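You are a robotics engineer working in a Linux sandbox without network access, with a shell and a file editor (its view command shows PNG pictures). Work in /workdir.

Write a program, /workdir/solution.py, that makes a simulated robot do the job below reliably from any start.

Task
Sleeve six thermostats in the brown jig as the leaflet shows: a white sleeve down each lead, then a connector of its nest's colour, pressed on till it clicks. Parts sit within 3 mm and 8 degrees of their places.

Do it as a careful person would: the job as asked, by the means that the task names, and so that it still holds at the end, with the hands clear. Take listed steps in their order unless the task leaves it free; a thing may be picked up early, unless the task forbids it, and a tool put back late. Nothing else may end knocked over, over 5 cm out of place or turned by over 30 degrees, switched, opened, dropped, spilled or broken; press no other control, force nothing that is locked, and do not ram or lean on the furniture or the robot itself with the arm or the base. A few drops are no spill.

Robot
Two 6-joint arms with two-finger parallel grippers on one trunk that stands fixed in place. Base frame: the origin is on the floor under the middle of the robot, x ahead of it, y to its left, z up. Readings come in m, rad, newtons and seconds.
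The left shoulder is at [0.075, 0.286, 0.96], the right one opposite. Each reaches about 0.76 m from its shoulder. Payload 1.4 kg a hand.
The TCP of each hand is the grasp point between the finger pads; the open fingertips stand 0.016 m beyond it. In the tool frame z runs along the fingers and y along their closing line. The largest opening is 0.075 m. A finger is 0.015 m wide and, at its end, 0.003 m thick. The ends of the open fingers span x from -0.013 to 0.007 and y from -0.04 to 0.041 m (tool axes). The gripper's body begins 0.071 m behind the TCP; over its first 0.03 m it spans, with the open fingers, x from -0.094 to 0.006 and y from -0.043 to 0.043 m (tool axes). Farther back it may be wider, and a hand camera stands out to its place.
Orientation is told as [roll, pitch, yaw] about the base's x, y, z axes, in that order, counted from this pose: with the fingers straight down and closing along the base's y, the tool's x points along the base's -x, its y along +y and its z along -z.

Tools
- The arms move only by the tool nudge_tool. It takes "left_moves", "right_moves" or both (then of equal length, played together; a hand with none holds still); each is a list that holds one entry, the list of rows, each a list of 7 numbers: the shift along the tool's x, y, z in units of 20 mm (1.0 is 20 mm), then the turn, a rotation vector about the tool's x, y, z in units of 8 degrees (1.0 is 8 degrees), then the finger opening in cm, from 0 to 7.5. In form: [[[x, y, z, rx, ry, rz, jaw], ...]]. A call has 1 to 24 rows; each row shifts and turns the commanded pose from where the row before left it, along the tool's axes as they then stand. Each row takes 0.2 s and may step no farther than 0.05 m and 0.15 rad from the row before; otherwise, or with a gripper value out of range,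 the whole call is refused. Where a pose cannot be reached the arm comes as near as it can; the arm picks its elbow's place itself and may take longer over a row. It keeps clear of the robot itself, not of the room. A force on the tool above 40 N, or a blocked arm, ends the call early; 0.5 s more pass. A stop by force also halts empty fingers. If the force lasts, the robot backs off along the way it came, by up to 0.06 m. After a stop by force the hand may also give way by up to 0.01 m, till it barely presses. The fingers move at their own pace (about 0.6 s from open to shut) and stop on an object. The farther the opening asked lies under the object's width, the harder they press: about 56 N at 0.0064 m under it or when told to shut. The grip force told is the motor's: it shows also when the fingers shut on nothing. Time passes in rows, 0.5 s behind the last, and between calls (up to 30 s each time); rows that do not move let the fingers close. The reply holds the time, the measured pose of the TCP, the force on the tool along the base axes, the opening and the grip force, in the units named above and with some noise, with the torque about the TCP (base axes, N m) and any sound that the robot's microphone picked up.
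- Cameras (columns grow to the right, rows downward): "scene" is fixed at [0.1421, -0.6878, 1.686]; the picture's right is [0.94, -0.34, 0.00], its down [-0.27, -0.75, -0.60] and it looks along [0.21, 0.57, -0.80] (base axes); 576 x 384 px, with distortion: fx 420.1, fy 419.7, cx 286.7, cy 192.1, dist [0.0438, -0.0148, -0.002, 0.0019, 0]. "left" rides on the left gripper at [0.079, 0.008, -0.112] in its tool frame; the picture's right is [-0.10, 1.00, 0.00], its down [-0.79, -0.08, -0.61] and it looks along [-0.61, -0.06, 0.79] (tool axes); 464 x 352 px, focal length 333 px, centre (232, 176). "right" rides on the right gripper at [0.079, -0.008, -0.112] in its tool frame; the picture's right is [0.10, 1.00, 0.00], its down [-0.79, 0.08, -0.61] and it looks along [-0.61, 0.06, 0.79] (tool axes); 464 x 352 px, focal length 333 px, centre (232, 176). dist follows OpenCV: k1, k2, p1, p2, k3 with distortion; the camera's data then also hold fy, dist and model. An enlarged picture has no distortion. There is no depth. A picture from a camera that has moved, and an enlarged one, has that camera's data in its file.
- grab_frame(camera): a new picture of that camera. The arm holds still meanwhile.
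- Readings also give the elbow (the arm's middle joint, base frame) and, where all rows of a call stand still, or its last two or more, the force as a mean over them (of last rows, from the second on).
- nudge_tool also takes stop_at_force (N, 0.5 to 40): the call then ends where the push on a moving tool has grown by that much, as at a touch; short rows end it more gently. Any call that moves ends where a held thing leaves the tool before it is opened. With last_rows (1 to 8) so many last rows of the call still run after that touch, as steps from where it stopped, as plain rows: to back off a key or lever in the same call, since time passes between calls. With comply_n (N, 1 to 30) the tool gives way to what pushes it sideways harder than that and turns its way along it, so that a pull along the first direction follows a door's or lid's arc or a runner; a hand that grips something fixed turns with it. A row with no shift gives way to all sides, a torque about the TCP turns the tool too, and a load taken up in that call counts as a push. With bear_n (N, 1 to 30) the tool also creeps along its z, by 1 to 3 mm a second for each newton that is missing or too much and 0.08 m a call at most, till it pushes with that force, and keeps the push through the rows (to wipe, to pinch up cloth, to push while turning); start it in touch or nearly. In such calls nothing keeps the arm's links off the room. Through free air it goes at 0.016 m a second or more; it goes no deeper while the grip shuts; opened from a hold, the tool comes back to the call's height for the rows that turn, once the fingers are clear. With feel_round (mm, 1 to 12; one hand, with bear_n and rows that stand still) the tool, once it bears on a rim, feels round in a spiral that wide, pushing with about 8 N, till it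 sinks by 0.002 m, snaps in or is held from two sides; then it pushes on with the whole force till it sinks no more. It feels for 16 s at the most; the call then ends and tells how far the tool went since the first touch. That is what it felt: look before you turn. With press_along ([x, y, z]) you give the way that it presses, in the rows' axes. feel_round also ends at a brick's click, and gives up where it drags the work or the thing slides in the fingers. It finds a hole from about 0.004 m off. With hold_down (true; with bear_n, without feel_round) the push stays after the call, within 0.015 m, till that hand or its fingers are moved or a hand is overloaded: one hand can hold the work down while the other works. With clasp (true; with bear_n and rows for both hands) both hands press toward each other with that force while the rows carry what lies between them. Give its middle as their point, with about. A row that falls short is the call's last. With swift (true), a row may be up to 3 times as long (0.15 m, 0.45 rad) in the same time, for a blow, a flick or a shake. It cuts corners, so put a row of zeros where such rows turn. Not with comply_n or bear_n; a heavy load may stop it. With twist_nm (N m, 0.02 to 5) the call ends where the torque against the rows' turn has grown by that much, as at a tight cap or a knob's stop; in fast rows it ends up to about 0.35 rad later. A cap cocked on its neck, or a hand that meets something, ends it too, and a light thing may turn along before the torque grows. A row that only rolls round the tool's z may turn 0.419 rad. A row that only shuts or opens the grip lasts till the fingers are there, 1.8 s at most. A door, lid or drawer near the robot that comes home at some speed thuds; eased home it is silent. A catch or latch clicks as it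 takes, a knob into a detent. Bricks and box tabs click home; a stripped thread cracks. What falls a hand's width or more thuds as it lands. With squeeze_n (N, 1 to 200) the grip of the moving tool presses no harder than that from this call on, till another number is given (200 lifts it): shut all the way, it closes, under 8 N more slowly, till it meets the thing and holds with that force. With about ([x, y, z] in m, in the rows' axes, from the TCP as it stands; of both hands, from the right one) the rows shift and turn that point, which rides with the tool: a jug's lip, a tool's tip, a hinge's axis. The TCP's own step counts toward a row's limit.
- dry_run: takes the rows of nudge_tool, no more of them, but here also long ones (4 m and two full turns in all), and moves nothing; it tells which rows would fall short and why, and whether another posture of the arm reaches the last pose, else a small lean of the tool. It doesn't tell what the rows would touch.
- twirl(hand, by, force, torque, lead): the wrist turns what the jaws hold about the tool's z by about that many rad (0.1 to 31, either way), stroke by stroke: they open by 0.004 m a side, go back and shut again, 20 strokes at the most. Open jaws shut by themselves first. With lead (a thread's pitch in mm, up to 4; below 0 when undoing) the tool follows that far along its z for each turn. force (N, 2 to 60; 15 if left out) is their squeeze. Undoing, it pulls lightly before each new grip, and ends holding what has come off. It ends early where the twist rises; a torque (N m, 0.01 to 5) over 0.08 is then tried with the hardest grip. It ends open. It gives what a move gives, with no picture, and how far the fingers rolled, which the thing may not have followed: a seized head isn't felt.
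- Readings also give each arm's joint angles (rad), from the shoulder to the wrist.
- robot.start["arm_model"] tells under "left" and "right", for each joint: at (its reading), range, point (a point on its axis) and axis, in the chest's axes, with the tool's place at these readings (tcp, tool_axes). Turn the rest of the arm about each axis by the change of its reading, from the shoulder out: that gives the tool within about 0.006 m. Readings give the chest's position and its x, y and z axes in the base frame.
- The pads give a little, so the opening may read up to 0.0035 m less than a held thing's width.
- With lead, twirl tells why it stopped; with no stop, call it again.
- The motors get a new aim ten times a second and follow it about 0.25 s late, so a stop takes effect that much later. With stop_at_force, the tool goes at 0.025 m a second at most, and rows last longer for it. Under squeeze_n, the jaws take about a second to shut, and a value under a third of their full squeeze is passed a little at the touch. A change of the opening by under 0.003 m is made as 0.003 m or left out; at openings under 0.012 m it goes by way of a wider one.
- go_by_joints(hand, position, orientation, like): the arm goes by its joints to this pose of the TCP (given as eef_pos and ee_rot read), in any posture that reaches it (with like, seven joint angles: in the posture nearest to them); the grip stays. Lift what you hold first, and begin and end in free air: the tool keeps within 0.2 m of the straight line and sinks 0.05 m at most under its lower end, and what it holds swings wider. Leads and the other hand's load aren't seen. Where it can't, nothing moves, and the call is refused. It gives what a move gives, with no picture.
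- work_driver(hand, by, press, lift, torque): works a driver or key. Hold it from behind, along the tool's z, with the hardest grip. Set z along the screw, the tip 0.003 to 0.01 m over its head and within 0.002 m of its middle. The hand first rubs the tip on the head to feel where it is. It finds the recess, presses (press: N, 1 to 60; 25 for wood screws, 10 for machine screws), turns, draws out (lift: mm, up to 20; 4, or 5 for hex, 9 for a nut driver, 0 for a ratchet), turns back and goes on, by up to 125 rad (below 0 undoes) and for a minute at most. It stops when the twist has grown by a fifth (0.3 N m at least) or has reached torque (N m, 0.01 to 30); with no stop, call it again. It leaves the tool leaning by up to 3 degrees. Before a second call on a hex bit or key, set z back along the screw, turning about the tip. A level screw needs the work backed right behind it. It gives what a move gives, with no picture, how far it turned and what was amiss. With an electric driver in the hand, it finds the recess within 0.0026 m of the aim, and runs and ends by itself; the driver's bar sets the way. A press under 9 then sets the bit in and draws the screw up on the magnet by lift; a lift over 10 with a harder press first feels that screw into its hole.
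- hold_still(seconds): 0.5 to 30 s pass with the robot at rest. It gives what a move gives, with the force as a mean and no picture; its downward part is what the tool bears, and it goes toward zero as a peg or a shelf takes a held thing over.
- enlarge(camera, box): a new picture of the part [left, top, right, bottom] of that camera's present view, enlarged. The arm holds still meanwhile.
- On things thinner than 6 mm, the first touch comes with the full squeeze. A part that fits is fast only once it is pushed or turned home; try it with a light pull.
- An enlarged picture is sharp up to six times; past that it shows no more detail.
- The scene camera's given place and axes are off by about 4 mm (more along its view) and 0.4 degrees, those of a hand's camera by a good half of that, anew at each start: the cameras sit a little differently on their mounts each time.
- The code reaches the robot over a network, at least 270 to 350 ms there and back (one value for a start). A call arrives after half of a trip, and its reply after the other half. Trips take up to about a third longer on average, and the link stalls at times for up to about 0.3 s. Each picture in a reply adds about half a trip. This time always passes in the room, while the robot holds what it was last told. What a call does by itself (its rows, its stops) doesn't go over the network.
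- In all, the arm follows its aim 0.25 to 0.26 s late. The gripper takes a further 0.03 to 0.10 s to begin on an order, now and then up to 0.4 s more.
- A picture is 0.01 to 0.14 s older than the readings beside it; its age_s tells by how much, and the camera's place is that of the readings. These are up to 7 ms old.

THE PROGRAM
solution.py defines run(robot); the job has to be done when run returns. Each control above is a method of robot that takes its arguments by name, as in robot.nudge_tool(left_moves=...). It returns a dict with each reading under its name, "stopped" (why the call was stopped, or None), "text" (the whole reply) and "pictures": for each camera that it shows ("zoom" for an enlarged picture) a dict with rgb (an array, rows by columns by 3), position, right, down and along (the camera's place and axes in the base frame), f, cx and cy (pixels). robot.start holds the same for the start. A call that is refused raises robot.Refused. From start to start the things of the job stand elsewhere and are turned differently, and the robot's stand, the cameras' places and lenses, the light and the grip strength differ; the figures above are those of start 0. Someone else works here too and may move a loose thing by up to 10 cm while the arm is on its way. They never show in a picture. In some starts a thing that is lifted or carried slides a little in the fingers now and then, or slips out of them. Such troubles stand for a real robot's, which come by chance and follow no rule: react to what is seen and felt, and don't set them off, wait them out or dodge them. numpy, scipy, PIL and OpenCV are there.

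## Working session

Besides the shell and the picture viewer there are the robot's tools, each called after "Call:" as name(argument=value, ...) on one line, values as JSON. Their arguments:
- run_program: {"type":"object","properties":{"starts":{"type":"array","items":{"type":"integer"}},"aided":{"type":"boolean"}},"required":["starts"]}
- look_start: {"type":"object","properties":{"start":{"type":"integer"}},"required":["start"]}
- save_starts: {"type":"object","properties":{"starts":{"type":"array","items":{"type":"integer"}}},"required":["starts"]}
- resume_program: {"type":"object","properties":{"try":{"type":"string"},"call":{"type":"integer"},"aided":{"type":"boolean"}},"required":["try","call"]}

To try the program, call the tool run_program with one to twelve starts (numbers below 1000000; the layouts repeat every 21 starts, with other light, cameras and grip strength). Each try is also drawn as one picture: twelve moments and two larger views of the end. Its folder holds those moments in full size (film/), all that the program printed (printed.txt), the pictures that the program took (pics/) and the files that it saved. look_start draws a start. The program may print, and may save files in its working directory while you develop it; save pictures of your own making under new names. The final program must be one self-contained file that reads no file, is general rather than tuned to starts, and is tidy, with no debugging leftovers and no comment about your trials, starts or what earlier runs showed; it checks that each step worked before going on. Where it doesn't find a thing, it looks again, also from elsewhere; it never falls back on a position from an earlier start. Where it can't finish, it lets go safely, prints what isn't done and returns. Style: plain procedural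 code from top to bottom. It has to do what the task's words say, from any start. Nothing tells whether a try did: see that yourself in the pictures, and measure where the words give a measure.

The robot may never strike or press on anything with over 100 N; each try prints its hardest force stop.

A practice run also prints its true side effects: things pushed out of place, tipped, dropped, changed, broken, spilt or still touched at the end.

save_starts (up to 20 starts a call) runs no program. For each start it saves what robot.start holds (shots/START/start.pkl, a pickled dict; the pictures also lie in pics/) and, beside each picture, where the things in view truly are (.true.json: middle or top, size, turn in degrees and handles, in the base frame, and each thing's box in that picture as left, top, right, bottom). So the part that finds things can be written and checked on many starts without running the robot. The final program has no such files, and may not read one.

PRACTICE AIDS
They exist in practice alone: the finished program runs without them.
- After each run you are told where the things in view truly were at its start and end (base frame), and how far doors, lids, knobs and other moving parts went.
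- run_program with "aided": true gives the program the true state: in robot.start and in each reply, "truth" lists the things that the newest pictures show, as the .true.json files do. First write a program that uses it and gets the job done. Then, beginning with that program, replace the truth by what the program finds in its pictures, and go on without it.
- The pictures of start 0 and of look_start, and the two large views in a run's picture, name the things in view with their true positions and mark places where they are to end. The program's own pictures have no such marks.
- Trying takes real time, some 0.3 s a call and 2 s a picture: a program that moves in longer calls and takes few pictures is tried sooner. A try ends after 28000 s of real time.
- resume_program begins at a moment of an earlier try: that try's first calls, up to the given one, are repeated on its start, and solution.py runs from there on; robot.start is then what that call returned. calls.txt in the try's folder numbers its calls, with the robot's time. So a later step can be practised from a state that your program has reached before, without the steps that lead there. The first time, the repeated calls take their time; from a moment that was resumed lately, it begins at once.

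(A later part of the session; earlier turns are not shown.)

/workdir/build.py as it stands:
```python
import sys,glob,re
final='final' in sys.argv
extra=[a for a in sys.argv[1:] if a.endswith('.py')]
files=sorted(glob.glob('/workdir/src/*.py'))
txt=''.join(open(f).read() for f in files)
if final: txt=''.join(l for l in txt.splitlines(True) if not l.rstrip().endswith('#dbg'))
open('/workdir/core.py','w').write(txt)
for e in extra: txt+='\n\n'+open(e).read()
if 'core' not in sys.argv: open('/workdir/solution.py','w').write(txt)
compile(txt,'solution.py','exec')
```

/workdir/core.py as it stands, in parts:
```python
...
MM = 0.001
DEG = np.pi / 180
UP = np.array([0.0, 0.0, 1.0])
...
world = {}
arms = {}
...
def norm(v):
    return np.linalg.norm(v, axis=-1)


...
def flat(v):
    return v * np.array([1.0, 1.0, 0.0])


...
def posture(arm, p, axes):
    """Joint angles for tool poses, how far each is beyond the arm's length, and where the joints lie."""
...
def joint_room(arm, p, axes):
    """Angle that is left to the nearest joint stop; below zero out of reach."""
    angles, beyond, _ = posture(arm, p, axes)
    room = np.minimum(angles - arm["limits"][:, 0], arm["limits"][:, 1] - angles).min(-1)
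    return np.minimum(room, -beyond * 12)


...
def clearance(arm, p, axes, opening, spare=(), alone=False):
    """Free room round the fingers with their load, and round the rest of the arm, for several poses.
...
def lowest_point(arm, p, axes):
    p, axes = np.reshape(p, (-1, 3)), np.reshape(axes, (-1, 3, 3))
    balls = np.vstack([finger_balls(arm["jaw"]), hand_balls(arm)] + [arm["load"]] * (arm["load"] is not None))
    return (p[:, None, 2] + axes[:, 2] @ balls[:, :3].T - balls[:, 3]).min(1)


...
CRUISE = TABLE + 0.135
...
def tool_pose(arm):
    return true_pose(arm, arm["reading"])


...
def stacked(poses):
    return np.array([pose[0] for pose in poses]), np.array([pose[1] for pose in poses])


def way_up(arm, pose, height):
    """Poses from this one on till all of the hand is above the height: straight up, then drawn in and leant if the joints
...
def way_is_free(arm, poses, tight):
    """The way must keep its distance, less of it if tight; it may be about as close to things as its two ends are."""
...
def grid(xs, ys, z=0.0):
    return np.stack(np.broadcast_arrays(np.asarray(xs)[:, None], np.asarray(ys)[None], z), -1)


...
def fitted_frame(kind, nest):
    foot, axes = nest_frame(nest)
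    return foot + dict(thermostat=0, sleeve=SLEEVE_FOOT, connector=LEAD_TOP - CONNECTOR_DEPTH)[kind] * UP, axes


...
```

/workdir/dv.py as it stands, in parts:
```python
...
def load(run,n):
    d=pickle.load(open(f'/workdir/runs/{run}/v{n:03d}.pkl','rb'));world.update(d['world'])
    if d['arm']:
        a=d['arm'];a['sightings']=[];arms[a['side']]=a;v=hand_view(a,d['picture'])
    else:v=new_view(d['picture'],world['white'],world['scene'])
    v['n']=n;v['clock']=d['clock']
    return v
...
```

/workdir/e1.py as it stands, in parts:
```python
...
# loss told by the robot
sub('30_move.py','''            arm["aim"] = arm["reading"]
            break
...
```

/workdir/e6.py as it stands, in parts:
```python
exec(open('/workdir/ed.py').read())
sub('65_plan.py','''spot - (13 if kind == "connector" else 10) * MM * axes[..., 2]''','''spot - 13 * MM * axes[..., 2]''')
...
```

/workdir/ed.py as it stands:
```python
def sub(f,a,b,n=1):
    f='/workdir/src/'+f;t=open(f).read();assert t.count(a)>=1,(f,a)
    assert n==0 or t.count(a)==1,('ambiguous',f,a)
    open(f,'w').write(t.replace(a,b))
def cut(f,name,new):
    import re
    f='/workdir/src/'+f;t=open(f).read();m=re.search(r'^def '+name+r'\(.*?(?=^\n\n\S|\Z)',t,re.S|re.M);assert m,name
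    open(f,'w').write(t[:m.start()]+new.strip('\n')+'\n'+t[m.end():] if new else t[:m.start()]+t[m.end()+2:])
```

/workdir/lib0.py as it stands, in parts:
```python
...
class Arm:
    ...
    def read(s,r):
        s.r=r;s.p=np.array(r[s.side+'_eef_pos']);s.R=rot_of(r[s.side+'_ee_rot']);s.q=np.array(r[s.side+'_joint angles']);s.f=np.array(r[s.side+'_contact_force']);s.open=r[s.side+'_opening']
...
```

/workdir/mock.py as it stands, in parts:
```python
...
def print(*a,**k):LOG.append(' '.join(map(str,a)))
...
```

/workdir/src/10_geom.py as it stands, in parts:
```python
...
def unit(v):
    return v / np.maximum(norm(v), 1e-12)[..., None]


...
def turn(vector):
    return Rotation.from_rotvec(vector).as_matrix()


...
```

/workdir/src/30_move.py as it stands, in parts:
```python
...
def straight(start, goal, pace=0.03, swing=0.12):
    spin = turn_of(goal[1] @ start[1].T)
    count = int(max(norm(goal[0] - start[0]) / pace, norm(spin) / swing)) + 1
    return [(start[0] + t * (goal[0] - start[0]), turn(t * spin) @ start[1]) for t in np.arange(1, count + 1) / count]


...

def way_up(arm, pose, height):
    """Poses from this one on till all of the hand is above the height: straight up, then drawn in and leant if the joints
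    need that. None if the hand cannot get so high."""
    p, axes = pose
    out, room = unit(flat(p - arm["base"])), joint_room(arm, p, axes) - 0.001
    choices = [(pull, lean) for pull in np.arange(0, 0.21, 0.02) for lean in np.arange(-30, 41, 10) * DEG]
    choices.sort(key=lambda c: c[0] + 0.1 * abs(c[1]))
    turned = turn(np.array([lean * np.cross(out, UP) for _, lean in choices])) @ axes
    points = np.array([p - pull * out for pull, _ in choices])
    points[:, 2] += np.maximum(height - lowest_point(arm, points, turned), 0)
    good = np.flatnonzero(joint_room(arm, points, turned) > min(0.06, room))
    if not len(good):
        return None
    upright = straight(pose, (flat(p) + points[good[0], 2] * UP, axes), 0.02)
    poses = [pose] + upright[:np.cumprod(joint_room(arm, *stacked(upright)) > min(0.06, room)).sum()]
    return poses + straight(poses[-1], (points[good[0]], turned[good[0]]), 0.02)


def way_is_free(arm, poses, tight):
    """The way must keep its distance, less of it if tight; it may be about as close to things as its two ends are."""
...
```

```bash
cd /workdir; cat ev.sh dv.py x1.py ed.py; cat x0.py | head -80; ls runs/038_start1017 | head -30; N=60 W=200 ./ev.sh runs/038_start1017 540 640
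```

```text
#!/bin/bash
# ev.sh RUNDIR [t0 t1] : main events
awk -v a=${2:-0} -v b=${3:-99999} '$1+0>=a && $1+0<=b' runs/$1/log.txt | grep "TAKE\|TROUBLE\|ASIDE\|DROPPED\|SEARCH\|LOST\|AMISS\|STOPPED\|FIT\|STRAY\|AGAIN\|TEXT\|gone\|Not done" | grep -v "snap" | cut -c1-${W:-150} | head -${N:-50}
exec(open('/workdir/core.py').read())
from PIL import Image,ImageDraw
np.set_printoptions(linewidth=250,suppress=True,precision=2)
def load(run,n):
    d=pickle.load(open(f'/workdir/runs/{run}/v{n:03d}.pkl','rb'));world.update(d['world'])
    if d['arm']:
        a=d['arm'];a['sightings']=[];arms[a['side']]=a;v=hand_view(a,d['picture'])
    else:v=new_view(d['picture'],world['white'],world['scene'])
    v['n']=n;v['clock']=d['clock']
    return v
def draw(v,pts=(),lines=(),scale=2,flip=False,gain=1.0,text=None):
    im=Image.fromarray(np.clip(v['rgb']*gain,0,255).astype(np.uint8));im=im.resize((int(im.width*scale),int(im.height*scale)),Image.BICUBIC);d=ImageDraw.Draw(im)
    for P,c in pts:
        P=np.asarray(P);px=project(v,P) if P.shape[-1]==3 else P
        for u,w in (px.reshape(-1,2)+0.5)*scale-0.5:d.ellipse([u-1.2,w-1.2,u+1.2,w+1.2],fill=c)
    for P,c in lines:
        P=np.asarray(P);px=project(v,P) if P.shape[-1]==3 else P
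        d.line([tuple(q) for q in (px+0.5)*scale-0.5],fill=c)
    if flip:im=im.rotate(180)
    ImageDraw.Draw(im).text((3,3),str(text if text is not None else v.get('n','')),fill=(255,255,0))
    return im
def sheet(ims,cols=2,out='/workdir/pics/a.png'):
    w=max(i.width for i in ims);h=max(i.height for i in ims);W=Image.new('RGB',(w*min(cols,len(ims)),h*-(-len(ims)//cols)))
    for k,i in enumerate(ims):W.paste(i,(k%cols*w,k//cols*h))
    W.save(out)
import sys
def checkpoint(name):
    dump(name+'.pkl');world['robot'].hold_still(seconds=0.5);log('CHECKPOINT',name)
real_run=run
def guarded(robot,f):
    np.set_printoptions(linewidth=250,suppress=True,precision=2)
    out=sys.stdout;sys.stdout=open('log.txt','w')
    try:f()
    except Exception:
        traceback.print_exc(file=sys.stdout);print('EXC',traceback.format_exc().splitlines()[-1],file=out)
    sys.stdout.flush()
    t=open('log.txt').read()
    print('cpu %.0f'%time.process_time(),'nests',[len(in_nest(n)) for n in range(6)],'good',sum(bool(p.get('good')) for p in world['parts']),'troubles',t.count('TROUBLE'),'lost',t.count('LOST'),'amiss',t.count('AMISS'),'clock %.0f'%world['clock'],'aside',t.count('ASIDE'),file=out)
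    dump('end.pkl')
def run(robot):
    pickle.dump(robot.start,open('start.pkl','wb'))
    guarded(robot,lambda:real_run(Wrap(robot,robot.start)))
def sub(f,a,b,n=1):
    f='/workdir/src/'+f;t=open(f).read();assert t.count(a)>=1,(f,a)
    assert n==0 or t.count(a)==1,('ambiguous',f,a)
    open(f,'w').write(t.replace(a,b))
def cut(f,name,new):
    import re
    f='/workdir/src/'+f;t=open(f).read();m=re.search(r'^def '+name+r'\(.*?(?=^\n\n\S|\Z)',t,re.S|re.M);assert m,name
    open(f,'w').write(t[:m.start()]+new.strip('\n')+'\n'+t[m.end():] if new else t[:m.start()]+t[m.end()+2:])
def setup(robot):
    np.set_printoptions(linewidth=250,suppress=True,precision=2)
    world.update(robot=robot,boxes=[((np.zeros(3),np.eye(3)),(-0.15,-0.43,0.78),(0.165,0.43,0.895))],parts=[])
    for side in SIDES: arms[side]=new_arm(side,robot.start)
    take_readings(robot.start)
    for a in arms.values():a['aim']=a['reading']
    v=new_view(robot.start['pictures']['scene'],np.ones(3));world['scene']=v['pose'];world['white']=white_balance(v['rgb'])
    for a in arms.values():
        a['white']=white_balance(robot.start['pictures'][a['side']]['rgb'])
        travel(a,*pose_at(a,[0,-0.1,1.3,0.7,0,0]));calibrate_camera(a)
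        park(a)
    v=look(None);x=find_jig(v)
    world['jig']=level_frame(x,JIG_TOP)
    v=look(None,world['jig'][0],2.5);x,q=fit_level(v,JIG_EDGES,x,JIG_TOP,(8,4,2,2));log('jig',x*1000,q)
    world['jig']=level_frame(x,JIG_TOP);world['colours']=[COLOURS[i] for i in dot_colours(v).argmax(1)]
    v=look(None,placed(world['jig'],(0,-0.2,0)),2);h=find_holder(v)
    world['holder']=level_frame(h,HOLDER_TOP)
    v=look(None,world['holder'][0],4);h,q=fit_level(v,HOLDER_EDGES,h,HOLDER_TOP,(8,4,2,2));world['holder']=level_frame(h,HOLDER_TOP)
    world['boxes']+=[(world['jig'],(-0.032,-0.156,-0.02),(0.024,0.156,0)),(world['holder'],(-0.084,-0.062,-0.02),(0.084,0.062,0.0)),((placed(world['jig'],(0.17,0,-0.014)),world['jig'][1]@turn(np.array([0,0.52,0]))),(0,-0.25,0),(0.3,0.9,0.31))]
    rng=np.random.default_rng(1)
    for a in arms.values():
        n=0
        for k in range(3000):
            R=tool_axes(rng.uniform(-2.5,2.5),rng.uniform(-0.2,0.9));T=placed(world['jig'],(0,rng.uniform(-0.1,0.1),0))
            d=R@a['mount'][1]@unit(np.array([rng.uniform(-0.2,0.2),-0.27,1]));p=T-d*rng.uniform(0.2,0.32)-R@a['mount'][0]
            if joint_room(a,p,R)<0.1 or lowest_point(a,p,R)[0]<0.865 or min(clearance(a,p,R,0.075))[0]<0.02:continue
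            try:travel(a,p,R)
            except Trouble as e:log(e);continue
            v=look(a);ok=locate_camera(v,7*DEG if n==0 else 3*DEG)
            n+=1
            if n==3:break
        park(a)
def dump(name):
    pickle.dump(({k:v for k,v in world.items() if k!='robot'},arms),open(name,'wb'))
class Wrap:
    def __init__(s,robot,start): s.r=robot;s.start=start;s.n=0
    def __getattr__(s,k):
        f=getattr(s.r,k)
        if k=='Refused':return f
        def g(**kw):
            r=f(**kw);s.last=r
            odd=[l[:200] for l in r['text'].splitlines() if not l.startswith(('left_','right_','chest','truth','clock','left j','right j','taken','stops so')) and 'of its own' not in l]
            if odd:log('   TEXT',k,odd)
            return r
        return g
def restore(robot,name,start):
    np.set_printoptions(linewidth=250,suppress=True,precision=2)
    w,a=pickle.load(open(name,'rb'));world.update(w);arms.update(a)
    for q in arms.values():q['parked']=q['parked'] or 0;q['parking']=False
    world['robot']=Wrap(robot,pickle.load(open(start,'rb')));take_readings(robot.start)
def seen(name=''):
    return [t for t in world['robot'].last.get('truth',[]) if name in t['name']]
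def view_pose(a,T,dist,yaw,pitch,up=0.0):
    R=tool_axes(yaw,pitch);d=R@a['mount'][1]@unit(np.array([0,-up,1]));return T-d*dist-R@a['mount'][0],R
def show(name=''):
    log(*['\n   %s %s yaw %s tilt %s z %s'%(t['name'][-12:],t['centre'],t['yaw'],t['tilt'],t['foot_top_z']) for t in seen(name)])

def parts5():
    o=np.array([-0.0045,-0.001,0]);P=[]
    for x,y,yaw in ((0.478,0.196,160),(0.632,0.037,178),(0.585,0.182,124),(0.432,-0.044,-168),(0.692,0.234,-1),(0.402,0.019,-120)):
        P.append(dict(kind='thermostat',colour='yellow',frame=(np.array([x,y,0.74])+o,yawed(yaw*DEG))))
    for h in HOLDER_SLEEVES:P.append(dict(kind='sleeve',frame=(placed(world['holder'],h-16*MM*UP),np.eye(3))))
    for c,p,yaw in (('red',(0.486,-0.074,0.753),-153),('blue',(0.369,-0.328,0.745),162),('yellow',(0.508,-0.117,0.759),48),('blue',(0.503,-0.274,0.745),178),('red',(0.373,-0.223,0.745),-81),('yellow',(0.423,-0.244,0.745),-45)):
        R=yawed(yaw*DEG)@turn(np.array([0,np.pi/2,0]));P.append(dict(kind='connector',colour=c,frame=(np.array(p)+o-0.013*R[:,2],R)))
    world['parts']=P;return P
def say(r,a):
    log(r['stopped'],'tcp',tool_pose(a)[0]*1000,'F',a['force'],'open',a['opening']*1000,r[a['side']+'_gripper_force'],'lag',(a['aim'][0]-a['reading'][0])*1000,[l[:300] for l in r['text'].splitlines() if not l.startswith(('left_','right_','chest','clock','truth','left j','right j','taken')) and 'of its own' not in l])

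def near(name,p,d=0.04):
    T=world['robot'].grab_frame(camera='scene').get('truth',[])
    log(*['%s %s yaw %s tilt %s z %s'%(t['name'][-12:],t['centre'],t['yaw'],t['tilt'],t['foot_top_z']) for t in T if name in t['name'] and norm(flat(np.array(t['centre'])-p))<d])
calls.txt
connector.pkl
end.pkl
film
film.png
log.txt
pics
printed.txt
sleeve.pkl
solution.py
start.pkl
thermostat.pkl
v001.pkl
v002.pkl
v003.pkl
v004.pkl
v005.pkl
v006.pkl
v007.pkl
v008.pkl
v009.pkl
v010.pkl
v011.pkl
v012.pkl
v013.pkl
v014.pkl
v015.pkl
v016.pkl
v017.pkl
v018.pklawk: fatal: cannot open file `runs/runs/038_start1017/log.txt' for reading: No such file or directory
```

```bash
cd /workdir; awk '$1+0>=560 && $1+0<=600' runs/038_start1017/log.txt | cut -c1-220 | uniq -c | head -30; sed -n 312,324p runs/038_start1017/calls.txt | cut -c1-200; grep -n "def log" -A12 core.py | head -40; grep -n "pickle.dump" core.py | cut -c1-250
```

```text
      1  561.8    lower [-1.17 -0.31  6.41] 1.09 [-3.5  1.5 -1.1]
      1  563.1    lower [ 0.42 -1.07  6.68] 2.89 [-6.3  1.4  0.6]
      1  564.3    lower [ 0.58 -1.42  5.08] 2.79 [-7.3  2.6  1.1]
      1  565.6    lower [-0.38 -0.71  3.31] 2.49 [ 2.2 -0.9  0.5]
      1  566.8    lower [-0.78 -0.53  0.33] 0.99 [ 5.9 -2.1  1. ]
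      1  568.0    lower [ 0.18 -0.46  0.03] 2.19 [-8.1  1.4  1.8]
      1  569.3    lower [ 0.19 -0.33  0.03] 3.69 [ 5.2 -2.   3.2]
      1  570.5    lower [ 0.08 -0.51 -0.38] 4.79 [ 7.6 -2.5  5.8]
      1  571.7   thermostat [103, 104] [ 0.31 -0.1   0.37] [ 0.72 -0.64  0.35] 0.82
      1  571.7 seated? [ 0.64 -0.77  0.55] [ 0.33 -0.62  0.1 ]
     20  587.8 TROUBLE: no free way for the left arm
      1  587.8 SEARCH thermostat
      1  599.5 TROUBLE: no free way for the left arm
312 570.5 s nudge_tool
313 571.7 s nudge_tool
314 572.0 s enlarge
315 572.5 s enlarge
316 576.8 s nudge_tool
317 583.1 s nudge_tool
318 584.4 s nudge_tool
319 587.8 s nudge_tool
320 599.5 s nudge_tool
321 603.3 s nudge_tool
322 606.9 s nudge_tool
323 608.5 s hold_still
324 614.0 s nudge_tool
37:def log(*a): #dbg
38-    print("%6.1f" % world.get("clock", 0), *[np.round(x, 2) if isinstance(x, (float, np.ndarray)) else x for x in a], flush=True) #dbg
39-
40-
41-# ---------------------------------------------------------------- geometry
42-
43-def norm(v):
44-    return np.linalg.norm(v, axis=-1)
45-
46-
47-def unit(v):
48-    return v / np.maximum(norm(v), 1e-12)[..., None]
49-
643:    pickle.dump(dict(picture=picture, pose=view["pose"], reading=view.get("reading"), clock=world.get("clock"), arm=arm and {k: v for k, v in arm.items() if k != "sightings"}, world={k: v for k, v in world.items() if k != "robot"}), open("v%03d.p
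```

```bash
cd /workdir; python3 build.py core >/dev/null; cat > t26.py <<'E'
exec(open('/workdir/dv.py').read())
run='038_start1017'
w,a=pickle.load(open(f'runs/{run}/end.pkl','rb'));arms.update(a)
load(run,104);load(run,103)
L=arms['left'];R=arms['right']
part=[p for p in world['parts'] if p.get('held')][0]
print('tool',tool_pose(L)[0]*1000,'room',joint_room(L,*tool_pose(L)),posture(L,*tool_pose(L))[0]/DEG)
print(L['limits'].T/DEG)
part.update(held=None,frame=fitted_frame('thermostat',2),nest=2);L['load']=None
p,axes=tool_pose(L)
rising = (p + np.outer((3, 15, 35, 60), MM * UP), np.array([axes] * 4))
for o in L['width']+np.array([8,14,22,32])*MM:
    print(o*1000,[np.round(c*1000,1) for c in clearance(L,*rising,o)])
L['jaw']=max(L["width"] + np.array([8, 14, 22, 32]) * MM,key=lambda opening: np.minimum(clearance(L, *rising, opening)[0], 0.012).min() - 0.02 * opening)
up=way_up(L,tool_pose(L),CRUISE)
print(L['jaw'],way_is_free(L,up,True))
P,A=stacked(up)
print(P*1000,joint_room(L,P,A),[np.round(c*1000,1) for c in clearance(L,P,A,L['jaw'])])
for q in world['parts']:
    if norm(flat(q['frame'][0]-p))<0.12:print(q['kind'],q['frame'][0]*1000,q.get('nest'))
E
python3 t26.py
```

```text
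tool [479.69  77.2  783.71] room 0.06998437154596049 [-21.33  65.84  35.7   91.58 -32.33 113.99]
[[-173.    -87.99  -11.75  -74.25  -80.   -118.  ]
 [ 148.    118.01  161.25  101.75   80.    118.  ]]
10.4 [array([-0.1,  0.1,  0.6,  2.3]), array([21.3, 31.3, 33.8, 25.2])]
16.400000000000002 [array([2.7, 3. , 3.6, 5.2]), array([21.3, 31.3, 33.8, 25.2])]
24.4 [array([6.6, 6.9, 7.6, 9.2]), array([21.3, 31.3, 33.8, 25.2])]
34.4 [array([ 3.9,  7.8, 12.6, 14.1]), array([21.3, 31.3, 33.8, 25.2])]Traceback (most recent call last):
  File "/workdir/t26.py", line 16, in <module>
    print(L['jaw'],way_is_free(L,up,True))
                   ~~~~~~~~~~~^^^^^^^^^^^
  File "<string>", line 434, in way_is_free
  File "<string>", line 411, in stacked
TypeError: 'NoneType' object is not iterable
```

```bash
cd /workdir; cat > e9.py <<'E'
exec(open('/workdir/ed.py').read())
cut('30_move.py','way_up','''
def way_up(arm, pose, height):
    """Poses from this one on till all of the hand is above the height: straight up, then drawn in, leant and turned if the
    joints need that. None if the hand cannot get so high."""
    p, axes = pose
    out, least = unit(flat(p - arm["base"])), min(0.06, joint_room(arm, p, axes) - 0.001)
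    for twists in ([0], [-30, -15, -7, 7, 15, 30]):
        choices = grid(np.arange(0, 0.21, 0.02), np.arange(-30, 41, 10) * DEG, np.array(twists) * DEG).reshape(-1, 3)
        pulls, leans, twists = choices[np.argsort(np.abs(choices) @ (1, 0.1, 0.1), kind="stable")].T
        turned = turn(np.outer(leans, np.cross(out, UP))) @ turn(np.outer(twists, UP)) @ axes
        points = p - np.outer(pulls, out)
        points[:, 2] += np.maximum(height - lowest_point(arm, points, turned), 0)
        good = np.flatnonzero(joint_room(arm, points, turned) > least)
        if len(good):
            upright = straight(pose, (flat(p) + points[good[0], 2] * UP, axes), 0.02)
            poses = [pose] + upright[:np.cumprod(joint_room(arm, *stacked(upright)) > least).sum()]
            return poses + straight(poses[-1], (points[good[0]], turned[good[0]]), 0.02)
    return None
''')
E
python3 e9.py; grep -n "def grid" -A4 src/10_geom.py; python3 build.py core >/dev/null; python3 t26.py | tail -30; grep -n "way_up\|find_way" src/*.py | cut -c1-170
```

```text
tool [479.69  77.2  783.71] room 0.06998437154596049 [-21.33  65.84  35.7   91.58 -32.33 113.99]
[[-173.    -87.99  -11.75  -74.25  -80.   -118.  ]
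 [ 148.    118.01  161.25  101.75   80.    118.  ]]
10.4 [array([-0.1,  0.1,  0.6,  2.3]), array([21.3, 31.3, 33.8, 25.2])]
16.400000000000002 [array([2.7, 3. , 3.6, 5.2]), array([21.3, 31.3, 33.8, 25.2])]
24.4 [array([6.6, 6.9, 7.6, 9.2]), array([21.3, 31.3, 33.8, 25.2])]
34.4 [array([ 3.9,  7.8, 12.6, 14.1]), array([21.3, 31.3, 33.8, 25.2])]
src/30_move.py:128:def way_up(arm, pose, height):
src/30_move.py:159:def find_way(arm, goal, tight=False):
src/30_move.py:170:            up, down = way_up(arm, start, height), way_up(arm, goal, height)
src/30_move.py:206:            legs = find_way(arm, (p, axes)) or (last_try or other["parked"]) and find_way(arm, (p, axes), True)
src/70_handle.py:188:    up = way_up(arm, tool_pose(arm), CRUISE)
src/75_fit.py:23:        if np.sqrt(number) % 1 == 0 and find_way(watcher, pose):Traceback (most recent call last):
  File "/workdir/t26.py", line 15, in <module>
    up=way_up(L,tool_pose(L),CRUISE)
  File "<string>", line 420, in way_up
  File "<string>", line 717, in grid
    shape = _broadcast_shape(*args)
    b = np.broadcast(*args[:32])
ValueError: shape mismatch: objects cannot be broadcast to a single shape.  Mismatch is between arg 1 with shape (1, 8) and arg 2 with shape (6,).
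```

```bash
cd /workdir; cat src/65_plan.py
```

```text
# ---------------------------------------------------------------- choosing poses

# Where a hand's camera sits in the tool's frame, and how far from the tool's z its picture begins.
CAMERA_PLACE, PICTURE_RIM = np.array([0.079, 0, -0.112]), 10 * DEG
WATCHING_JAW = 0.05
# How much wider than a part the fingers may open for it, with the cost of that, by whether the part stands.
SLACKS = {True: ((20 * MM, 0), (14 * MM, 1)), False: ((11 * MM, 0), (5 * MM, 0.7))}


def combinations(*choices):
    return [values.ravel() for values in np.meshgrid(*choices, indexing="ij")]


def pitch_of(axes):
    return np.arctan2(-axes[..., 2, 0], -axes[..., 2, 2])


def strain(arm, p, axes):
    """What it costs to work near the joints' stops; infinite out of reach."""
    room = joint_room(arm, p, axes)
    return np.where(room > 0.06, 3 * np.maximum(0.35 - room, 0), np.inf)


def blocked(eyes, spots, balls):
    """For each camera place (rows) and spot (columns), whether one of some balls comes between them."""
    spots = np.reshape(spots, (-1, 1, 3))
    ways, offsets = np.reshape(eyes, (-1, 1, 1, 3)) - spots, balls[:, :3] - spots
    nearest = np.clip(dot(offsets, ways) / dot(ways, ways), 0, 1)[..., None] * ways
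    return (norm(offsets - nearest) - balls[:, 3]).min(-1) < 0.5 * MM


def hidden(eyes, spots, spare):
    """The same for the things on the bench."""
    spots = np.reshape(spots, (-1, 1, 3))
    ways = np.reshape(eyes, (-1, 1, 1, 3)) - spots
    return room_gap(spots + np.linspace(0, 1, 50)[4:, None] ** 2 * ways, spare).min(-1) < 1.5 * MM


def out_of_sight(eyes, part):
    return hidden(eyes, middle_of(part) + 1.5 * MM * UP, [part])[:, 0]


def balls_of(arm, pose, opening):
    middles, radii = arm_balls(arm, pose[0][None], pose[1][None])
    fingers = finger_balls(opening)
    return np.vstack([np.c_[middles[0], radii], np.c_[placed(pose, fingers[:, :3]), fingers[:, 3]]])


def viewpoints(arm, target, elevations, distances, sideways=(0,)):
    """Tool poses that have the target in the free half of the camera's picture, with the ways they look."""
    yaw, elevation, distance, aside = combinations(np.arange(0, 360, 15) * DEG, np.array(elevations) * DEG, distances, sideways)
    axes = tool_axes(yaw, 66 * DEG - elevation)
    sight = dot(axes @ arm["mount"][1], unit(np.array([0, -0.25, 1]) + np.outer(aside, (1, 0, 0)))[:, None])
    p = target - distance[:, None] * sight - axes @ arm["mount"][0]
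    first = posture(arm, *tool_pose(arm))[0]
    cost = strain(arm, p, axes) + 0.25 * norm(posture(arm, p, axes)[0] - first) + abs(aside)
    return p, axes, sight, distance, cost


def likeness(sights, others):
    """How nearly each line of sight repeats one of some others: 0 from 35 degrees apart on, 1 if it is the same."""
    return sum(ramp(sights @ other, np.cos(35 * DEG), 1) for other in others)


def view_for(arm, target, spare=(), unlike=(), margin=0.015, elevation=70 * DEG):
    """A pose above all things from which the camera sees a place well, with its cost; None if there is none."""
    p, axes, sight, distance, cost = viewpoints(arm, target, (30, 40, 50, 60, 70), (0.24, 0.28, 0.33, 0.39, 0.46, 0.55), (0, 0.3, -0.3))
    cost = cost + 6 * distance + 4 * abs(np.sin(elevation) + sight[:, 2]) + 3.6 * likeness(sight, unlike)
    cost[lowest_point(arm, p, axes) < CRUISE - 0.025 + margin] = np.inf
    some = np.argsort(cost)[:min(200, np.isfinite(cost).sum())]
    if len(some):
        some = some[np.minimum(*clearance(arm, p[some], axes[some], 0.075, alone=True)) > margin]
    if not len(some):
        return None
    spots = target + np.array([(0, 0, 0), (9, 9, 0), (9, -9, 0), (-9, 9, 0), (-9, -9, 0)]) * MM
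    ends = [end for part in spare if part and part["kind"] == "connector" for end in placed(part["frame"], np.outer((0, 0, 24), MM * UP))]
    spots, eyes = np.vstack([spots] + ends), target - distance[some, None] * sight[some]
    total = cost[some] + 0.6 * hidden(eyes, spots, spare).sum(1) + 0.6 * in_line(eyes, target, spare)
    best = some[total.argmin()]
    return total.min(), (p[best], axes[best])


def watch_poses(arm, part, nest, pose, unlike=()):
    """Poses, each with its cost, from which the other hand sees this one fit a part from this pose on; the best first."""
    kind = part["kind"]
    watcher, target = other_arm(arm), work_spots(kind, nest).mean(0)
    drop, elevation, elevations = dict(thermostat=(0.015, 42, (30, 40, 50, 60)), sleeve=(0.09, 28, (5, 12, 20, 30, 40, 50)),
                                       connector=(0.05, 14, (5, 12, 20, 30, 40)))[kind]
    p, axes, sight, distance, cost = viewpoints(watcher, target, elevations, (0.2, 0.25, 0.3, 0.36, 0.43, 0.51, 0.6), (0, 0.35, -0.35))
    cost = cost + 3 * distance + 4 * abs(sight[:, 2] + np.sin(elevation * DEG)) + 3 * likeness(sight, unlike)
    some = np.flatnonzero(np.isfinite(cost))
    cost[some] += watching_cost(target - distance[some, None] * sight[some], arm, part, nest, pose)
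    order = np.argsort(cost)[:np.isfinite(cost).sum()]
    for first in range(0, len(order), 100):
        some = order[first:first + 100]
        gaps = [arms_gap(watcher, p[some], axes[some], WATCHING_JAW, arm, (pose[0] + rise * UP, pose[1])) - 0.012
                for rise in (-drop, 0, 0.06)]
        gaps += clearance(watcher, p[some], axes[some], WATCHING_JAW, alone=True)
        for i in some[np.min(gaps, 0) > 0.015]:
            yield cost[i], (p[i], axes[i])


def in_line(eyes, tip, spare):
    """For each camera place, whether another upright part stands so nearly in line with a lead that it could be taken for it."""
    offsets = np.array([flat(part["frame"][0] - tip) for part in world["parts"]
                        if stands(part) and not part.get("held") and not any(part is other for other in spare)]).reshape(-1, 3)
    return (abs(unit(np.cross(UP, tip - np.reshape(eyes, (-1, 3)))) @ offsets[norm(offsets) < 0.12].T) < 10 * MM).any(1)


def work_spots(kind, nest):
    """What a camera has to see while a part is fitted."""
    if kind == "thermostat":
        return placed(nest_frame(nest), block((-10, 10), (-5, 5), (20,)))
    return lead_tip(nest) + np.outer((10, -5, -25), MM * UP)


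def before_the_paper(eyes, nest):
    """For each camera place, how much of a sleeve that comes down over a nest has the white leaflet behind it (0 to 1)."""
    spots = lead_tip(nest) + np.array([0, 12, 28])[:, None, None] * MM * UP
    beyond = spots + unit(spots - np.reshape(eyes, (-1, 1, 1, 3))) * np.arange(0.02, 0.7, 0.02)[:, None]
    return ((box_gap(beyond, *world["screens"][-1]) < 5 * MM) & (beyond[..., 2] > TABLE - 0.02)).any(2).mean(1)


def own_sight_cost(arm, part, nest, pose):
    """How ill the holding hand's own camera sees the lead."""
    if part["kind"] == "thermostat":
        return 0
    eye, spots, spare = camera_pose(arm, pose)[0], work_spots(part["kind"], nest), [part] + in_nest(nest)
    return (4 * hidden(eye, spots, spare).any() + 3 * in_line(eye, spots[0], spare)[0]
            + 3 * (part["kind"] == "sleeve") * before_the_paper(eye, nest)[0])


def watching_cost(eyes, arm, part, nest, pose):
    """How ill cameras at these places tell what the holding hand's own camera cannot; infinite if they do not see the work."""
    kind, eyes = part["kind"], np.reshape(eyes, (-1, 3))
    spots, spare = work_spots(kind, nest), [part] + in_nest(nest)
    own, hand = camera_pose(arm, pose)[0], balls_of(arm, pose, WIDTHS[kind])
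    apart = abs(np.cross(unit(flat(spots[0] - eyes)), unit(flat(spots[0] - own)))[:, 2])
    blind, cost = (hidden(eyes, spots, spare) | blocked(eyes, spots, hand)).any(1) | (apart < 0.45), 5 * (1 - apart)
    if kind != "thermostat":
        blind |= in_line(eyes, spots[0], spare)
    if kind == "sleeve":
        cost += 3 * before_the_paper(eyes, nest)
    if kind == "connector":
        rim = lead_tip(nest) + 14 * MM * UP + np.outer((-1, 1), CONNECTOR_RADIUS * unit(flat(pose[1][:, 2])))
        blind |= blocked(eyes + 25 * MM * UP, rim, hand).any(1)
    return np.where(blind, np.inf, cost)


def stands(part):
    return part["frame"][1][2, 2] > 0.7


def shows_colour(part):
    """Whether a part is known by its colour; the others are known by a pale streak."""
    return part["kind"] == "connector" or part["kind"] == "thermostat" and stands(part)


def support_under(points):
    """Height of what things at these places lie on."""
    height = TABLE
    for frame, low, high in world["supports"]:
        inside = local(frame, points)[..., :2]
        height = np.where(np.all((inside > low[:2]) & (inside < high[:2]), -1), frame[0][2], height)
    return height


def floor_under(points):
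    """The same for places that may be low beside the jig or the holder."""
    height = support_under(points)
    return np.where(height < points[..., 2] + 3 * MM, height, TABLE)


def tip_depth(axes, opening):
    """How far the lowest corner of the fingertips is under the TCP."""
    ends = axes[..., 2, :] @ (np.array([(-6, 0, 16), (7, 0, 16)]) * MM).T
    return abs(axes[..., 2, 1]) * (opening / 2 + 3 * MM) - ends.min(-1)


def grasps(part, exact):
    """Tool poses in which the fingers lie round a part, what speaks against each, and how wide the part is for them.

    exact asks for those in which the part can be fitted; the others only do to move it about.
    """
    foot, axis, kind = part["frame"][0], part["frame"][1][:, 2], part["kind"]
    if stands(part):
        heights = dict(thermostat=(32, 45, 60, 75, 86), sleeve=(38, 46, 54), connector=(17,))[kind]
        height, yaw, pitch = combinations(np.array(heights) * MM, np.arange(0, 360, 10) * DEG, np.arange(-20, 86, 7.5) * DEG)
        axes = turn(np.cross(UP, axis)) @ tool_axes(yaw, pitch)
        p, width = foot + height[:, None] * axis, np.full(len(height), WIDTHS[kind])
        cost = 25 * (height - height.min()) + 1.5 * abs(pitch - 22 * DEG)
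    else:
        any_how, across = kind == "connector" and not exact, unit(np.cross(UP, axis))
        places = dict(thermostat=(35, 23, 45, 55, 72), sleeve=(33, 27, 21), connector=(15.5, 12) + (6, 19) * any_how)[kind]
        # Fingers that come down off centre roll a connector away from a wall.
        place, way, pitch, lean, aside = combinations(np.array(places) * MM, (0, np.pi), np.arange(-45, 61, 7.5) * DEG,
                                                      np.array((0, 12, -12) + (24, -24) * (not exact)) * DEG,
                                                      np.array((0,) + (2, -2, 4.5, -4.5) * any_how) * MM)
        cost = 100 * abs(place - place[0]) * (kind != "thermostat") + abs(pitch + 15 * DEG) + 20 * lean ** 2 + 700 * abs(aside)
        spot, width = foot + np.outer(place, axis) + np.outer(aside, across), np.full(len(cost), WIDTHS[kind])
        axes = turn(lean[:, None] * unit(flat(axis))) @ tool_axes(heading(axis) + way, pitch)
        if any_how:
            aside, way, pitch = combinations(np.arange(-4, 5, 2) * MM, (np.pi / 2, -np.pi / 2), np.arange(-30, 41, 10) * DEG)
            spot = np.vstack([spot, foot + CONNECTOR_LENGTH / 2 * axis + np.outer(aside, across)])
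            axes = np.vstack([axes, tool_axes(heading(axis) + way, pitch)])
            cost, width = np.r_[cost, 2.5 + 200 * abs(aside) + abs(pitch)], np.r_[width, np.full(len(aside), CONNECTOR_LENGTH)]
        p = spot - 13 * MM * axes[..., 2]
        floor = floor_under(spot) + 0.5 * MM + tip_depth(axes, width + 5 * MM)
        higher = np.maximum(floor - p[:, 2], -2 * MM / abs(axes[:, 2, 2]))
        # Leaning fingers rise along themselves, so that the part stays midway between them.
        upward = unit(UP - axes[:, 2, 1:2] * axes[:, :, 1])
        p = p + upward * (higher / upward[:, 2])[:, None]
        cost = cost + np.where(higher < 6 * MM, 400 * np.maximum(higher - 1.5 * MM, 0), np.inf)
        if kind == "thermostat":
            fingers = finger_balls(WIDTHS[kind] + 5 * MM)
            tips = p[:, None] + fingers[:, :3] @ axes.transpose(0, 2, 1)
            cost[np.min([rod_gap(tips, *case) - fingers[:, 3] for case in rods_of(part)[1:]], (0, 2)) < 0] = np.inf
        if near_a_step(middle_of(part)):
            cost = cost + 2.5 * out_of_sight(p + 5 * MM * UP + axes @ CAMERA_PLACE, part)
    cost = cost + sum(2.5 * ramp(np.sum(axes * tried, (1, 2)), 2.7, 3) for tried in part.get("tried", []))
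    if exact:
        eye = p + axes @ CAMERA_PLACE - foot
        elevation = np.arcsin(unit(eye) @ axis)
        # The camera has to see a thermostat's case, and the lead under a sleeve or a connector.
        lowest = -eye - 21 * MM * (kind != "thermostat") * axis
        to_rim = np.arctan2(-dot(lowest, axes[..., 0]), dot(lowest, axes[..., 2])) - PICTURE_RIM
        if kind == "thermostat":
            cost = cost + 1.5 * ramp(-elevation, -34 * DEG, -24 * DEG)
            cost[(to_rim < 5 * DEG) | (elevation < 24 * DEG) | (not stands(part))] = np.inf
        else:
            cost = cost + 1.5 * ramp(-to_rim, -4 * DEG, 0)
            cost[(to_rim < 0.5 * DEG) | (elevation > 58 * DEG) | (dot(foot - p, axes[..., 0]) < 0)] = np.inf
    return p, axes, cost, width


def crowding(arm, p, axes, opening, spare, lifts):
    """What it costs to have the hand near things in this pose and above it; infinite if it is too near."""
    lifts = np.array(lifts) * MM
    near, far = clearance(arm, p + lifts[:, None] * UP, np.array([axes] * len(lifts)), opening, spare, alone=True)
    if near.min() < 1.2 * MM or far.min() < 4 * MM:
        return np.inf
    return 0.25 * max(5 - near[1:].min() / MM, 0) + 0.12 * max(15 - far.min() / MM, 0)


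def goal_strain(arm, grips, goals, rise):
    """What it costs to bring a part down to each goal (columns) with each grip (rows)."""
    p, axes = tool_for(goals, (grips[0][:, None], grips[1][:, None]))
    return goals[2] + strain(arm, p, axes) + strain(arm, p + rise * UP, axes)


def free_grasps(arm, part, p, axes, cost, width):
    """The numbers of the cheapest grasps that have room for the hand, a few hundred at most."""
    order, free = np.argsort(cost)[:np.isfinite(cost).sum()], []
    for first in range(0, len(order), 200):
        for size in np.unique(width) if len(free) < 150 else []:
            some = order[first:first + 200][width[order[first:first + 200]] == size]
            if len(some):
                near, far = clearance(arm, p[some] + 2 * MM * UP, axes[some], size + SLACKS[stands(part)][-1][0], [part], True)
                free += list(some[(near > 1.2 * MM) & (far > 4 * MM)])
    return np.array(free, int)


def choose_move(part, goals, rise, exact=True, sides=SIDES, judge=None):
    """The best way to bring a part to one of the goals (origins, axes, costs), coming down to it by rise.

    judge(arm, pose, number) may add a cost for coming in to a goal in a pose. Returns the arm, the pose and the opening
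    with which it takes the part, how it then has it, and the goal; or None.
    """
    held, options = part.get("held"), []
    if held:
        grips, width = (part["grip"][0][None], part["grip"][1][None]), [arms[held]["width"]]
    else:
        p, axes, cost, width = grasps(part, exact)
        grips = grip_of((p, axes), part)
    for side in [held] if held else sides:
        start, some = np.zeros(1), np.zeros(1, int)
        if not held:
            start = cost + strain(arms[side], p, axes) + strain(arms[side], p + 0.025 * UP, axes)
            if len(goals[2]) < 10:
                start[np.isinf(goal_strain(arms[side], grips, goals, rise).min(1))] = np.inf
            some = free_grasps(arms[side], part, p, axes, start, width)
        if len(some):
            total = start[some, None] + goal_strain(arms[side], (grips[0][some], grips[1][some]), goals, rise)
            options += [(total[i, j], side, some[i], j) for i, j in np.argwhere(np.isfinite(total))]
    best, takes, misses, checks = (np.inf, None), {}, {}, 0
    for total, side, i, j in sorted(options):
        if total >= best[0] or checks > (250 if best[0] < total + 3 else 1200):
            break
        if misses.get((side, i), 0) > (400 if held else 15):
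            continue
        arm, grip = dict(arms[side], load=None), (grips[0][i], grips[1][i])
        if (side, i) not in takes:
            checks += 1
            takes[side, i] = (0, 0) if held else min(
                (crowding(arm, p[i], axes[i], width[i] + slack, [part], (2, 6, 25, 55, 90)) + extra, width[i] + slack)
                for slack, extra in SLACKS[stands(part)])
        total += takes[side, i][0]
        if total < best[0]:
            checks += 1
            there = tool_for((goals[0][j], goals[1][j]), grip)
            total += crowding(arm, *there, max(width[i] + 0.009, 0.016), [part], (2, 6, 30, 60, 90))
            over = (there[0] + (rise - 2 * MM) * UP, there[1])
            total += judge(arms[side], over, j) if judge and total < best[0] else 0
            misses[side, i] = misses.get((side, i), 0) + 1
            if total < best[0]:
                best = (total, dict(arm=arms[side], grip=grip, opening=takes[side, i][1], width=width[i], cost=total, goal=j,
                                    frame=(goals[0][j], goals[1][j]), over=over, pose=None if held else (p[i], axes[i])))
    return best[1]


def nest_frame(nest):
    """Where a thermostat is to sit: its screw toward the end of the jig that the leaflet shows it facing."""
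    return placed(world["jig"], (0, NEST_Y[nest], NEST_FLOOR - JIG_TOP)), world["jig"][1] @ yawed(-90 * DEG)


def lead_tip(nest):
    return nest_frame(nest)[0] + LEAD_TOP * UP


def fitted_frame(kind, nest):
    foot, axes = nest_frame(nest)
    return foot + dict(thermostat=0, sleeve=SLEEVE_FOOT, connector=LEAD_TOP - CONNECTOR_DEPTH)[kind] * UP, axes


def fitting_goals(part, nests, costs=None):
    """The frames in which a part may be let go at these nests, as choose_move takes them; how high it has to come in over
    them; and the nest of each."""
    kind = part["kind"]
    nest, yaw = combinations(nests, [0] if kind == "thermostat" else np.arange(0, 360, 7.5) * DEG)
    feet = np.array([fitted_frame(kind, i)[0] for i in nest])
    if kind == "sleeve":
        feet[:, 2] += 3 * MM if "hole" in part else 50 * MM
    rise = 15 * MM + (0 if kind == "thermostat" else lead_tip(0)[2] - feet[0, 2])
    return (feet, nest_frame(0)[1] @ yawed(yaw), np.zeros(len(nest)) if costs is None else costs[nest]), rise, nest


def plan_fitting(part, nests, costs, failures=(), sides=SIDES):
    """The best way to bring a part to one of these nests so that it can be fitted and watched; None if there is none.

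    failures holds the moves that did not work before.
    """
    goals, rise, nest_of = fitting_goals(part, nests, costs)
    judged = []

    def like(arm, pose, nest, move, angle):
        return move["arm"] is arm and move["nest"] == nest and norm(turn_of(pose[1] @ move["over"][1].T)) < angle

    def judge(arm, pose, number):
        nest = nest_of[number]
        known = [move["cost"] for move in judged if like(arm, pose, nest, move, 16 * DEG)]
        if not known:
            known = [next(watch_poses(arm, part, nest, pose), [10])[0] if len(judged) < 40 else 10]
            judged.append(dict(arm=arm, nest=nest, over=pose, cost=known[0]))
        again = sum((move["nest"] == nest) + like(arm, pose, nest, move, 25 * DEG) for move in failures)
        return max(known[0] - 3, 0) + own_sight_cost(arm, part, nest, pose) + again

    move = choose_move(part, goals, rise, True, sides, judge)
    return move and dict(move, nest=nest_of[move["goal"]])


def when_jig_is_full(function, *arguments):
    """What a function gives if all thermostats stand in the jig with their sleeves and connectors."""
    parts = world["parts"]
    world["parts"] = loose("connector") + [dict(kind=kind, frame=fitted_frame(kind, nest), nest=nest)
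                                           for nest in range(6) for kind in ("thermostat", "sleeve")]
    try:
        return function(*arguments)
    finally:
        world["parts"] = parts


def onward_cost(part, frames, nests):
    """For level frames on the bench, about what it would cost to fit the part from there."""
    example = dict(part, frame=(frames[0][0], frames[1][0]), tried=[])
    fallen = part["kind"] == "thermostat" and not stands(example)
    p, axes, cost, _ = grasps(example, not fallen)
    if fallen:
        # It can be stood up by a hand that leans toward its case.
        some = np.flatnonzero((axes[:, :, 2] @ example["frame"][1][:, 2] < -0.55) & (cost < 2))
    else:
        some = np.flatnonzero(cost < (np.inf if stands(example) else 1.2))[::11 if stands(example) else 1]
    grips, cost = grip_of((p[some], axes[some]), example), cost[some]
    p, axes = tool_for(frames, (grips[0][:, None], grips[1][:, None]))
    goals, rise, _ = fitting_goals(part, nests)
    best, each = np.full(len(frames[0]), 12.0), np.arange(len(frames[0]))
    for arm in arms.values():
        total = (cost + (5 if fallen else goal_strain(arm, grips, goals, rise).min(1)))[:, None] + strain(arm, p, axes)
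        i = total.argmin(0)
        far = clearance(dict(arm, load=None), p[i, each], axes[i, each], 0.02, [part], True)[1]
        best = np.minimum(best, total[i, each] + 6 * ramp(-far, -0.03, 0))
    return best


def bench_goals(part, nests):
    """Free places to which a part may be moved, with what it would cost to fit it from there.

    A fallen thermostat is stood up, or else laid so that it can be.
    """
    kind, fallen = part["kind"], not stands(dict(frame=part["origin"] if part.get("held") else part["frame"]))
    xs = np.r_[np.arange(-0.22, -0.06, 0.035), 0.07, 0.105]
    spots = placed(world["jig"], grid(xs, np.arange(-0.16, 0.3, 0.045), TABLE - JIG_TOP)).reshape(-1, 3)
    others = np.array([middle_of(other) for other in world["parts"] if other is not part and not other.get("held")] + [UP])
    room = np.minimum(norm(flat(spots[:, None] - others)).min(1) - 15 * MM,
                      np.min([box_gap(spots + height * UP, *box) for box in world["boxes"] for height in (0.01, 0.06)], 0))
    ways = dict(thermostat=[np.eye(3)] + [FALLEN] * fallen, sleeve=[LYING if fallen else np.eye(3)], connector=[LYING])[kind]
    goals = []
    for way in ways:
        lying = way[2, 2] < 0.5
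        needed = 50 * MM if kind == "sleeve" or way is FALLEN else 30 * MM
        i, yaw = combinations(np.flatnonzero(room > needed), np.arange(0, 360, 30) * DEG)
        axes, middle = yawed(yaw) @ way, 0.4 * LEAD_TOP * UP if way is FALLEN else MIDDLES[kind]
        feet = spots[i] + lying * ((LYING_HEIGHTS[kind] + 3 * MM) * UP - axes @ middle)
        if len(i):
            arguments = (part, (feet, axes), nests)
            onward = when_jig_is_full(onward_cost, *arguments) if kind == "connector" else onward_cost(*arguments)
            goals.append((feet, axes, 1.5 * onward + 30 * np.maximum(0.06 - room[i], 0) + norm(spots[i] - middle_of(part))))
    if not goals:
        raise Trouble("there is no free place on the bench")
    return tuple(map(np.concatenate, zip(*goals)))
```

```bash
cd /workdir; cat > e9.py <<'E'
exec(open('/workdir/ed.py').read())
sub('30_move.py','''        choices = grid(np.arange(0, 0.21, 0.02), np.arange(-30, 41, 10) * DEG, np.array(twists) * DEG).reshape(-1, 3)
        pulls, leans, twists = choices[np.argsort(np.abs(choices) @ (1, 0.1, 0.1), kind="stable")].T
''','''        choices = np.array(combinations(np.arange(0, 0.21, 0.02), np.arange(-30, 41, 10) * DEG, np.array(twists) * DEG))
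        pulls, leans, twists = choices[:, np.argsort((1, 0.1, 0.1) @ abs(choices), kind="stable")]
''')
sub('65_plan.py','''def combinations(*choices):
    return [values.ravel() for values in np.meshgrid(*choices, indexing="ij")]


''','')
open('/workdir/src/10_geom.py','a').write('''

def combinations(*choices):
    return [values.ravel() for values in np.meshgrid(*choices, indexing="ij")]
''')
E
python3 e9.py; python3 build.py core >/dev/null; python3 t26.py | tail -30; cat src/10_geom.py | tail -20; cat src/00_head.py
```

```text
tool [479.69  77.2  783.71] room 0.06998437154596049 [-21.33  65.84  35.7   91.58 -32.33 113.99]
[[-173.    -87.99  -11.75  -74.25  -80.   -118.  ]
 [ 148.    118.01  161.25  101.75   80.    118.  ]]
10.4 [array([-0.1,  0.1,  0.6,  2.3]), array([21.3, 31.3, 33.8, 25.2])]
16.400000000000002 [array([2.7, 3. , 3.6, 5.2]), array([21.3, 31.3, 33.8, 25.2])]
24.4 [array([6.6, 6.9, 7.6, 9.2]), array([21.3, 31.3, 33.8, 25.2])]
34.4 [array([ 3.9,  7.8, 12.6, 14.1]), array([21.3, 31.3, 33.8, 25.2])]
0.024399999999999998 True
[[479.69  77.2  783.71]
 [479.69  77.2  801.7 ]
 [479.69  77.2  819.68]
 [479.69  77.2  837.67]
 [479.69  77.2  855.65]
 [479.69  77.2  873.64]
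 [479.69  77.2  891.63]] [0.07 0.07 0.07 0.09 0.1  0.11 0.12] [array([ 6.2,  6.9,  7.6,  8.8,  9.3, 17.2, 33. ]), array([19. , 33.3, 33.4, 26. , 22.8, 20.9, 22.2])]
thermostat [478.5   76.19 749.  ] 2
thermostat [478.55  28.19 749.  ] 3
thermostat [478.39 172.19 749.  ] 0
    """Tool axes with the fingers leaning by pitch from straight down toward the heading yaw."""
    return yawed(yaw) @ turn(np.multiply.outer(pitch, [0.0, -1.0, 0.0])) @ TOOL_DOWN


def placed(frame, points):
    """Points of a frame (origin, axes) in the coordinates that the frame is told in."""
    return frame[0] + np.asarray(points) @ frame[1].T


def local(frame, points):
    return (np.asarray(points) - frame[0]) @ frame[1]


def jacobian(function, x, step=1e-5):
    value = function(x)
    return value, np.stack([(function(x + e) - value) / step for e in np.eye(len(x)) * step], -1)


def combinations(*choices):
    return [values.ravel() for values in np.meshgrid(*choices, indexing="ij")]
"""Sleeve six thermostats in the brown jig.

The thermostats go into the nests, then a sleeve down each lead, then a connector of the
nest's colour onto each lead. Lengths are in metres. Places are told in a frame that is
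tied to the jig as the scene camera sees it; the arms' readings are corrected to that frame.
"""
import pickle, time, traceback #dbg
import cv2
import numpy as np
from scipy import ndimage
from scipy.spatial.transform import Rotation

MM = 0.001
DEG = np.pi / 180
UP = np.array([0.0, 0.0, 1.0])
TOOL_DOWN = np.diag([-1.0, 1.0, -1.0])
SIDES = ("right", "left")
COLOURS = ("red", "yellow", "blue")
KINDS = ("thermostat", "sleeve", "connector")

TABLE = 0.74
JIG_TOP = TABLE + 14 * MM
NEST_FLOOR = TABLE + 9 * MM
HOLDER_TOP = TABLE + 20 * MM
HOLE_DEPTH = 16 * MM
NEST_Y = (2.5 - np.arange(6)) * 48 * MM
HOLDER_SLEEVES = np.array([(x, y, 0) for x in (22, 66) for y in (42, 0, -42)]) * MM
HOLDER_HOLES = np.array([(x, y, 0) for x in (-24, -66) for y in (42, 0, -42)]) * MM

# What is known of the room and of the two arms; filled in by run.
world = {}
arms = {}


class Trouble(Exception):
    """A step did not work out and may be tried anew."""
def log(*a): #dbg
    print("%6.1f" % world.get("clock", 0), *[np.round(x, 2) if isinstance(x, (float, np.ndarray)) else x for x in a], flush=True) #dbg
```

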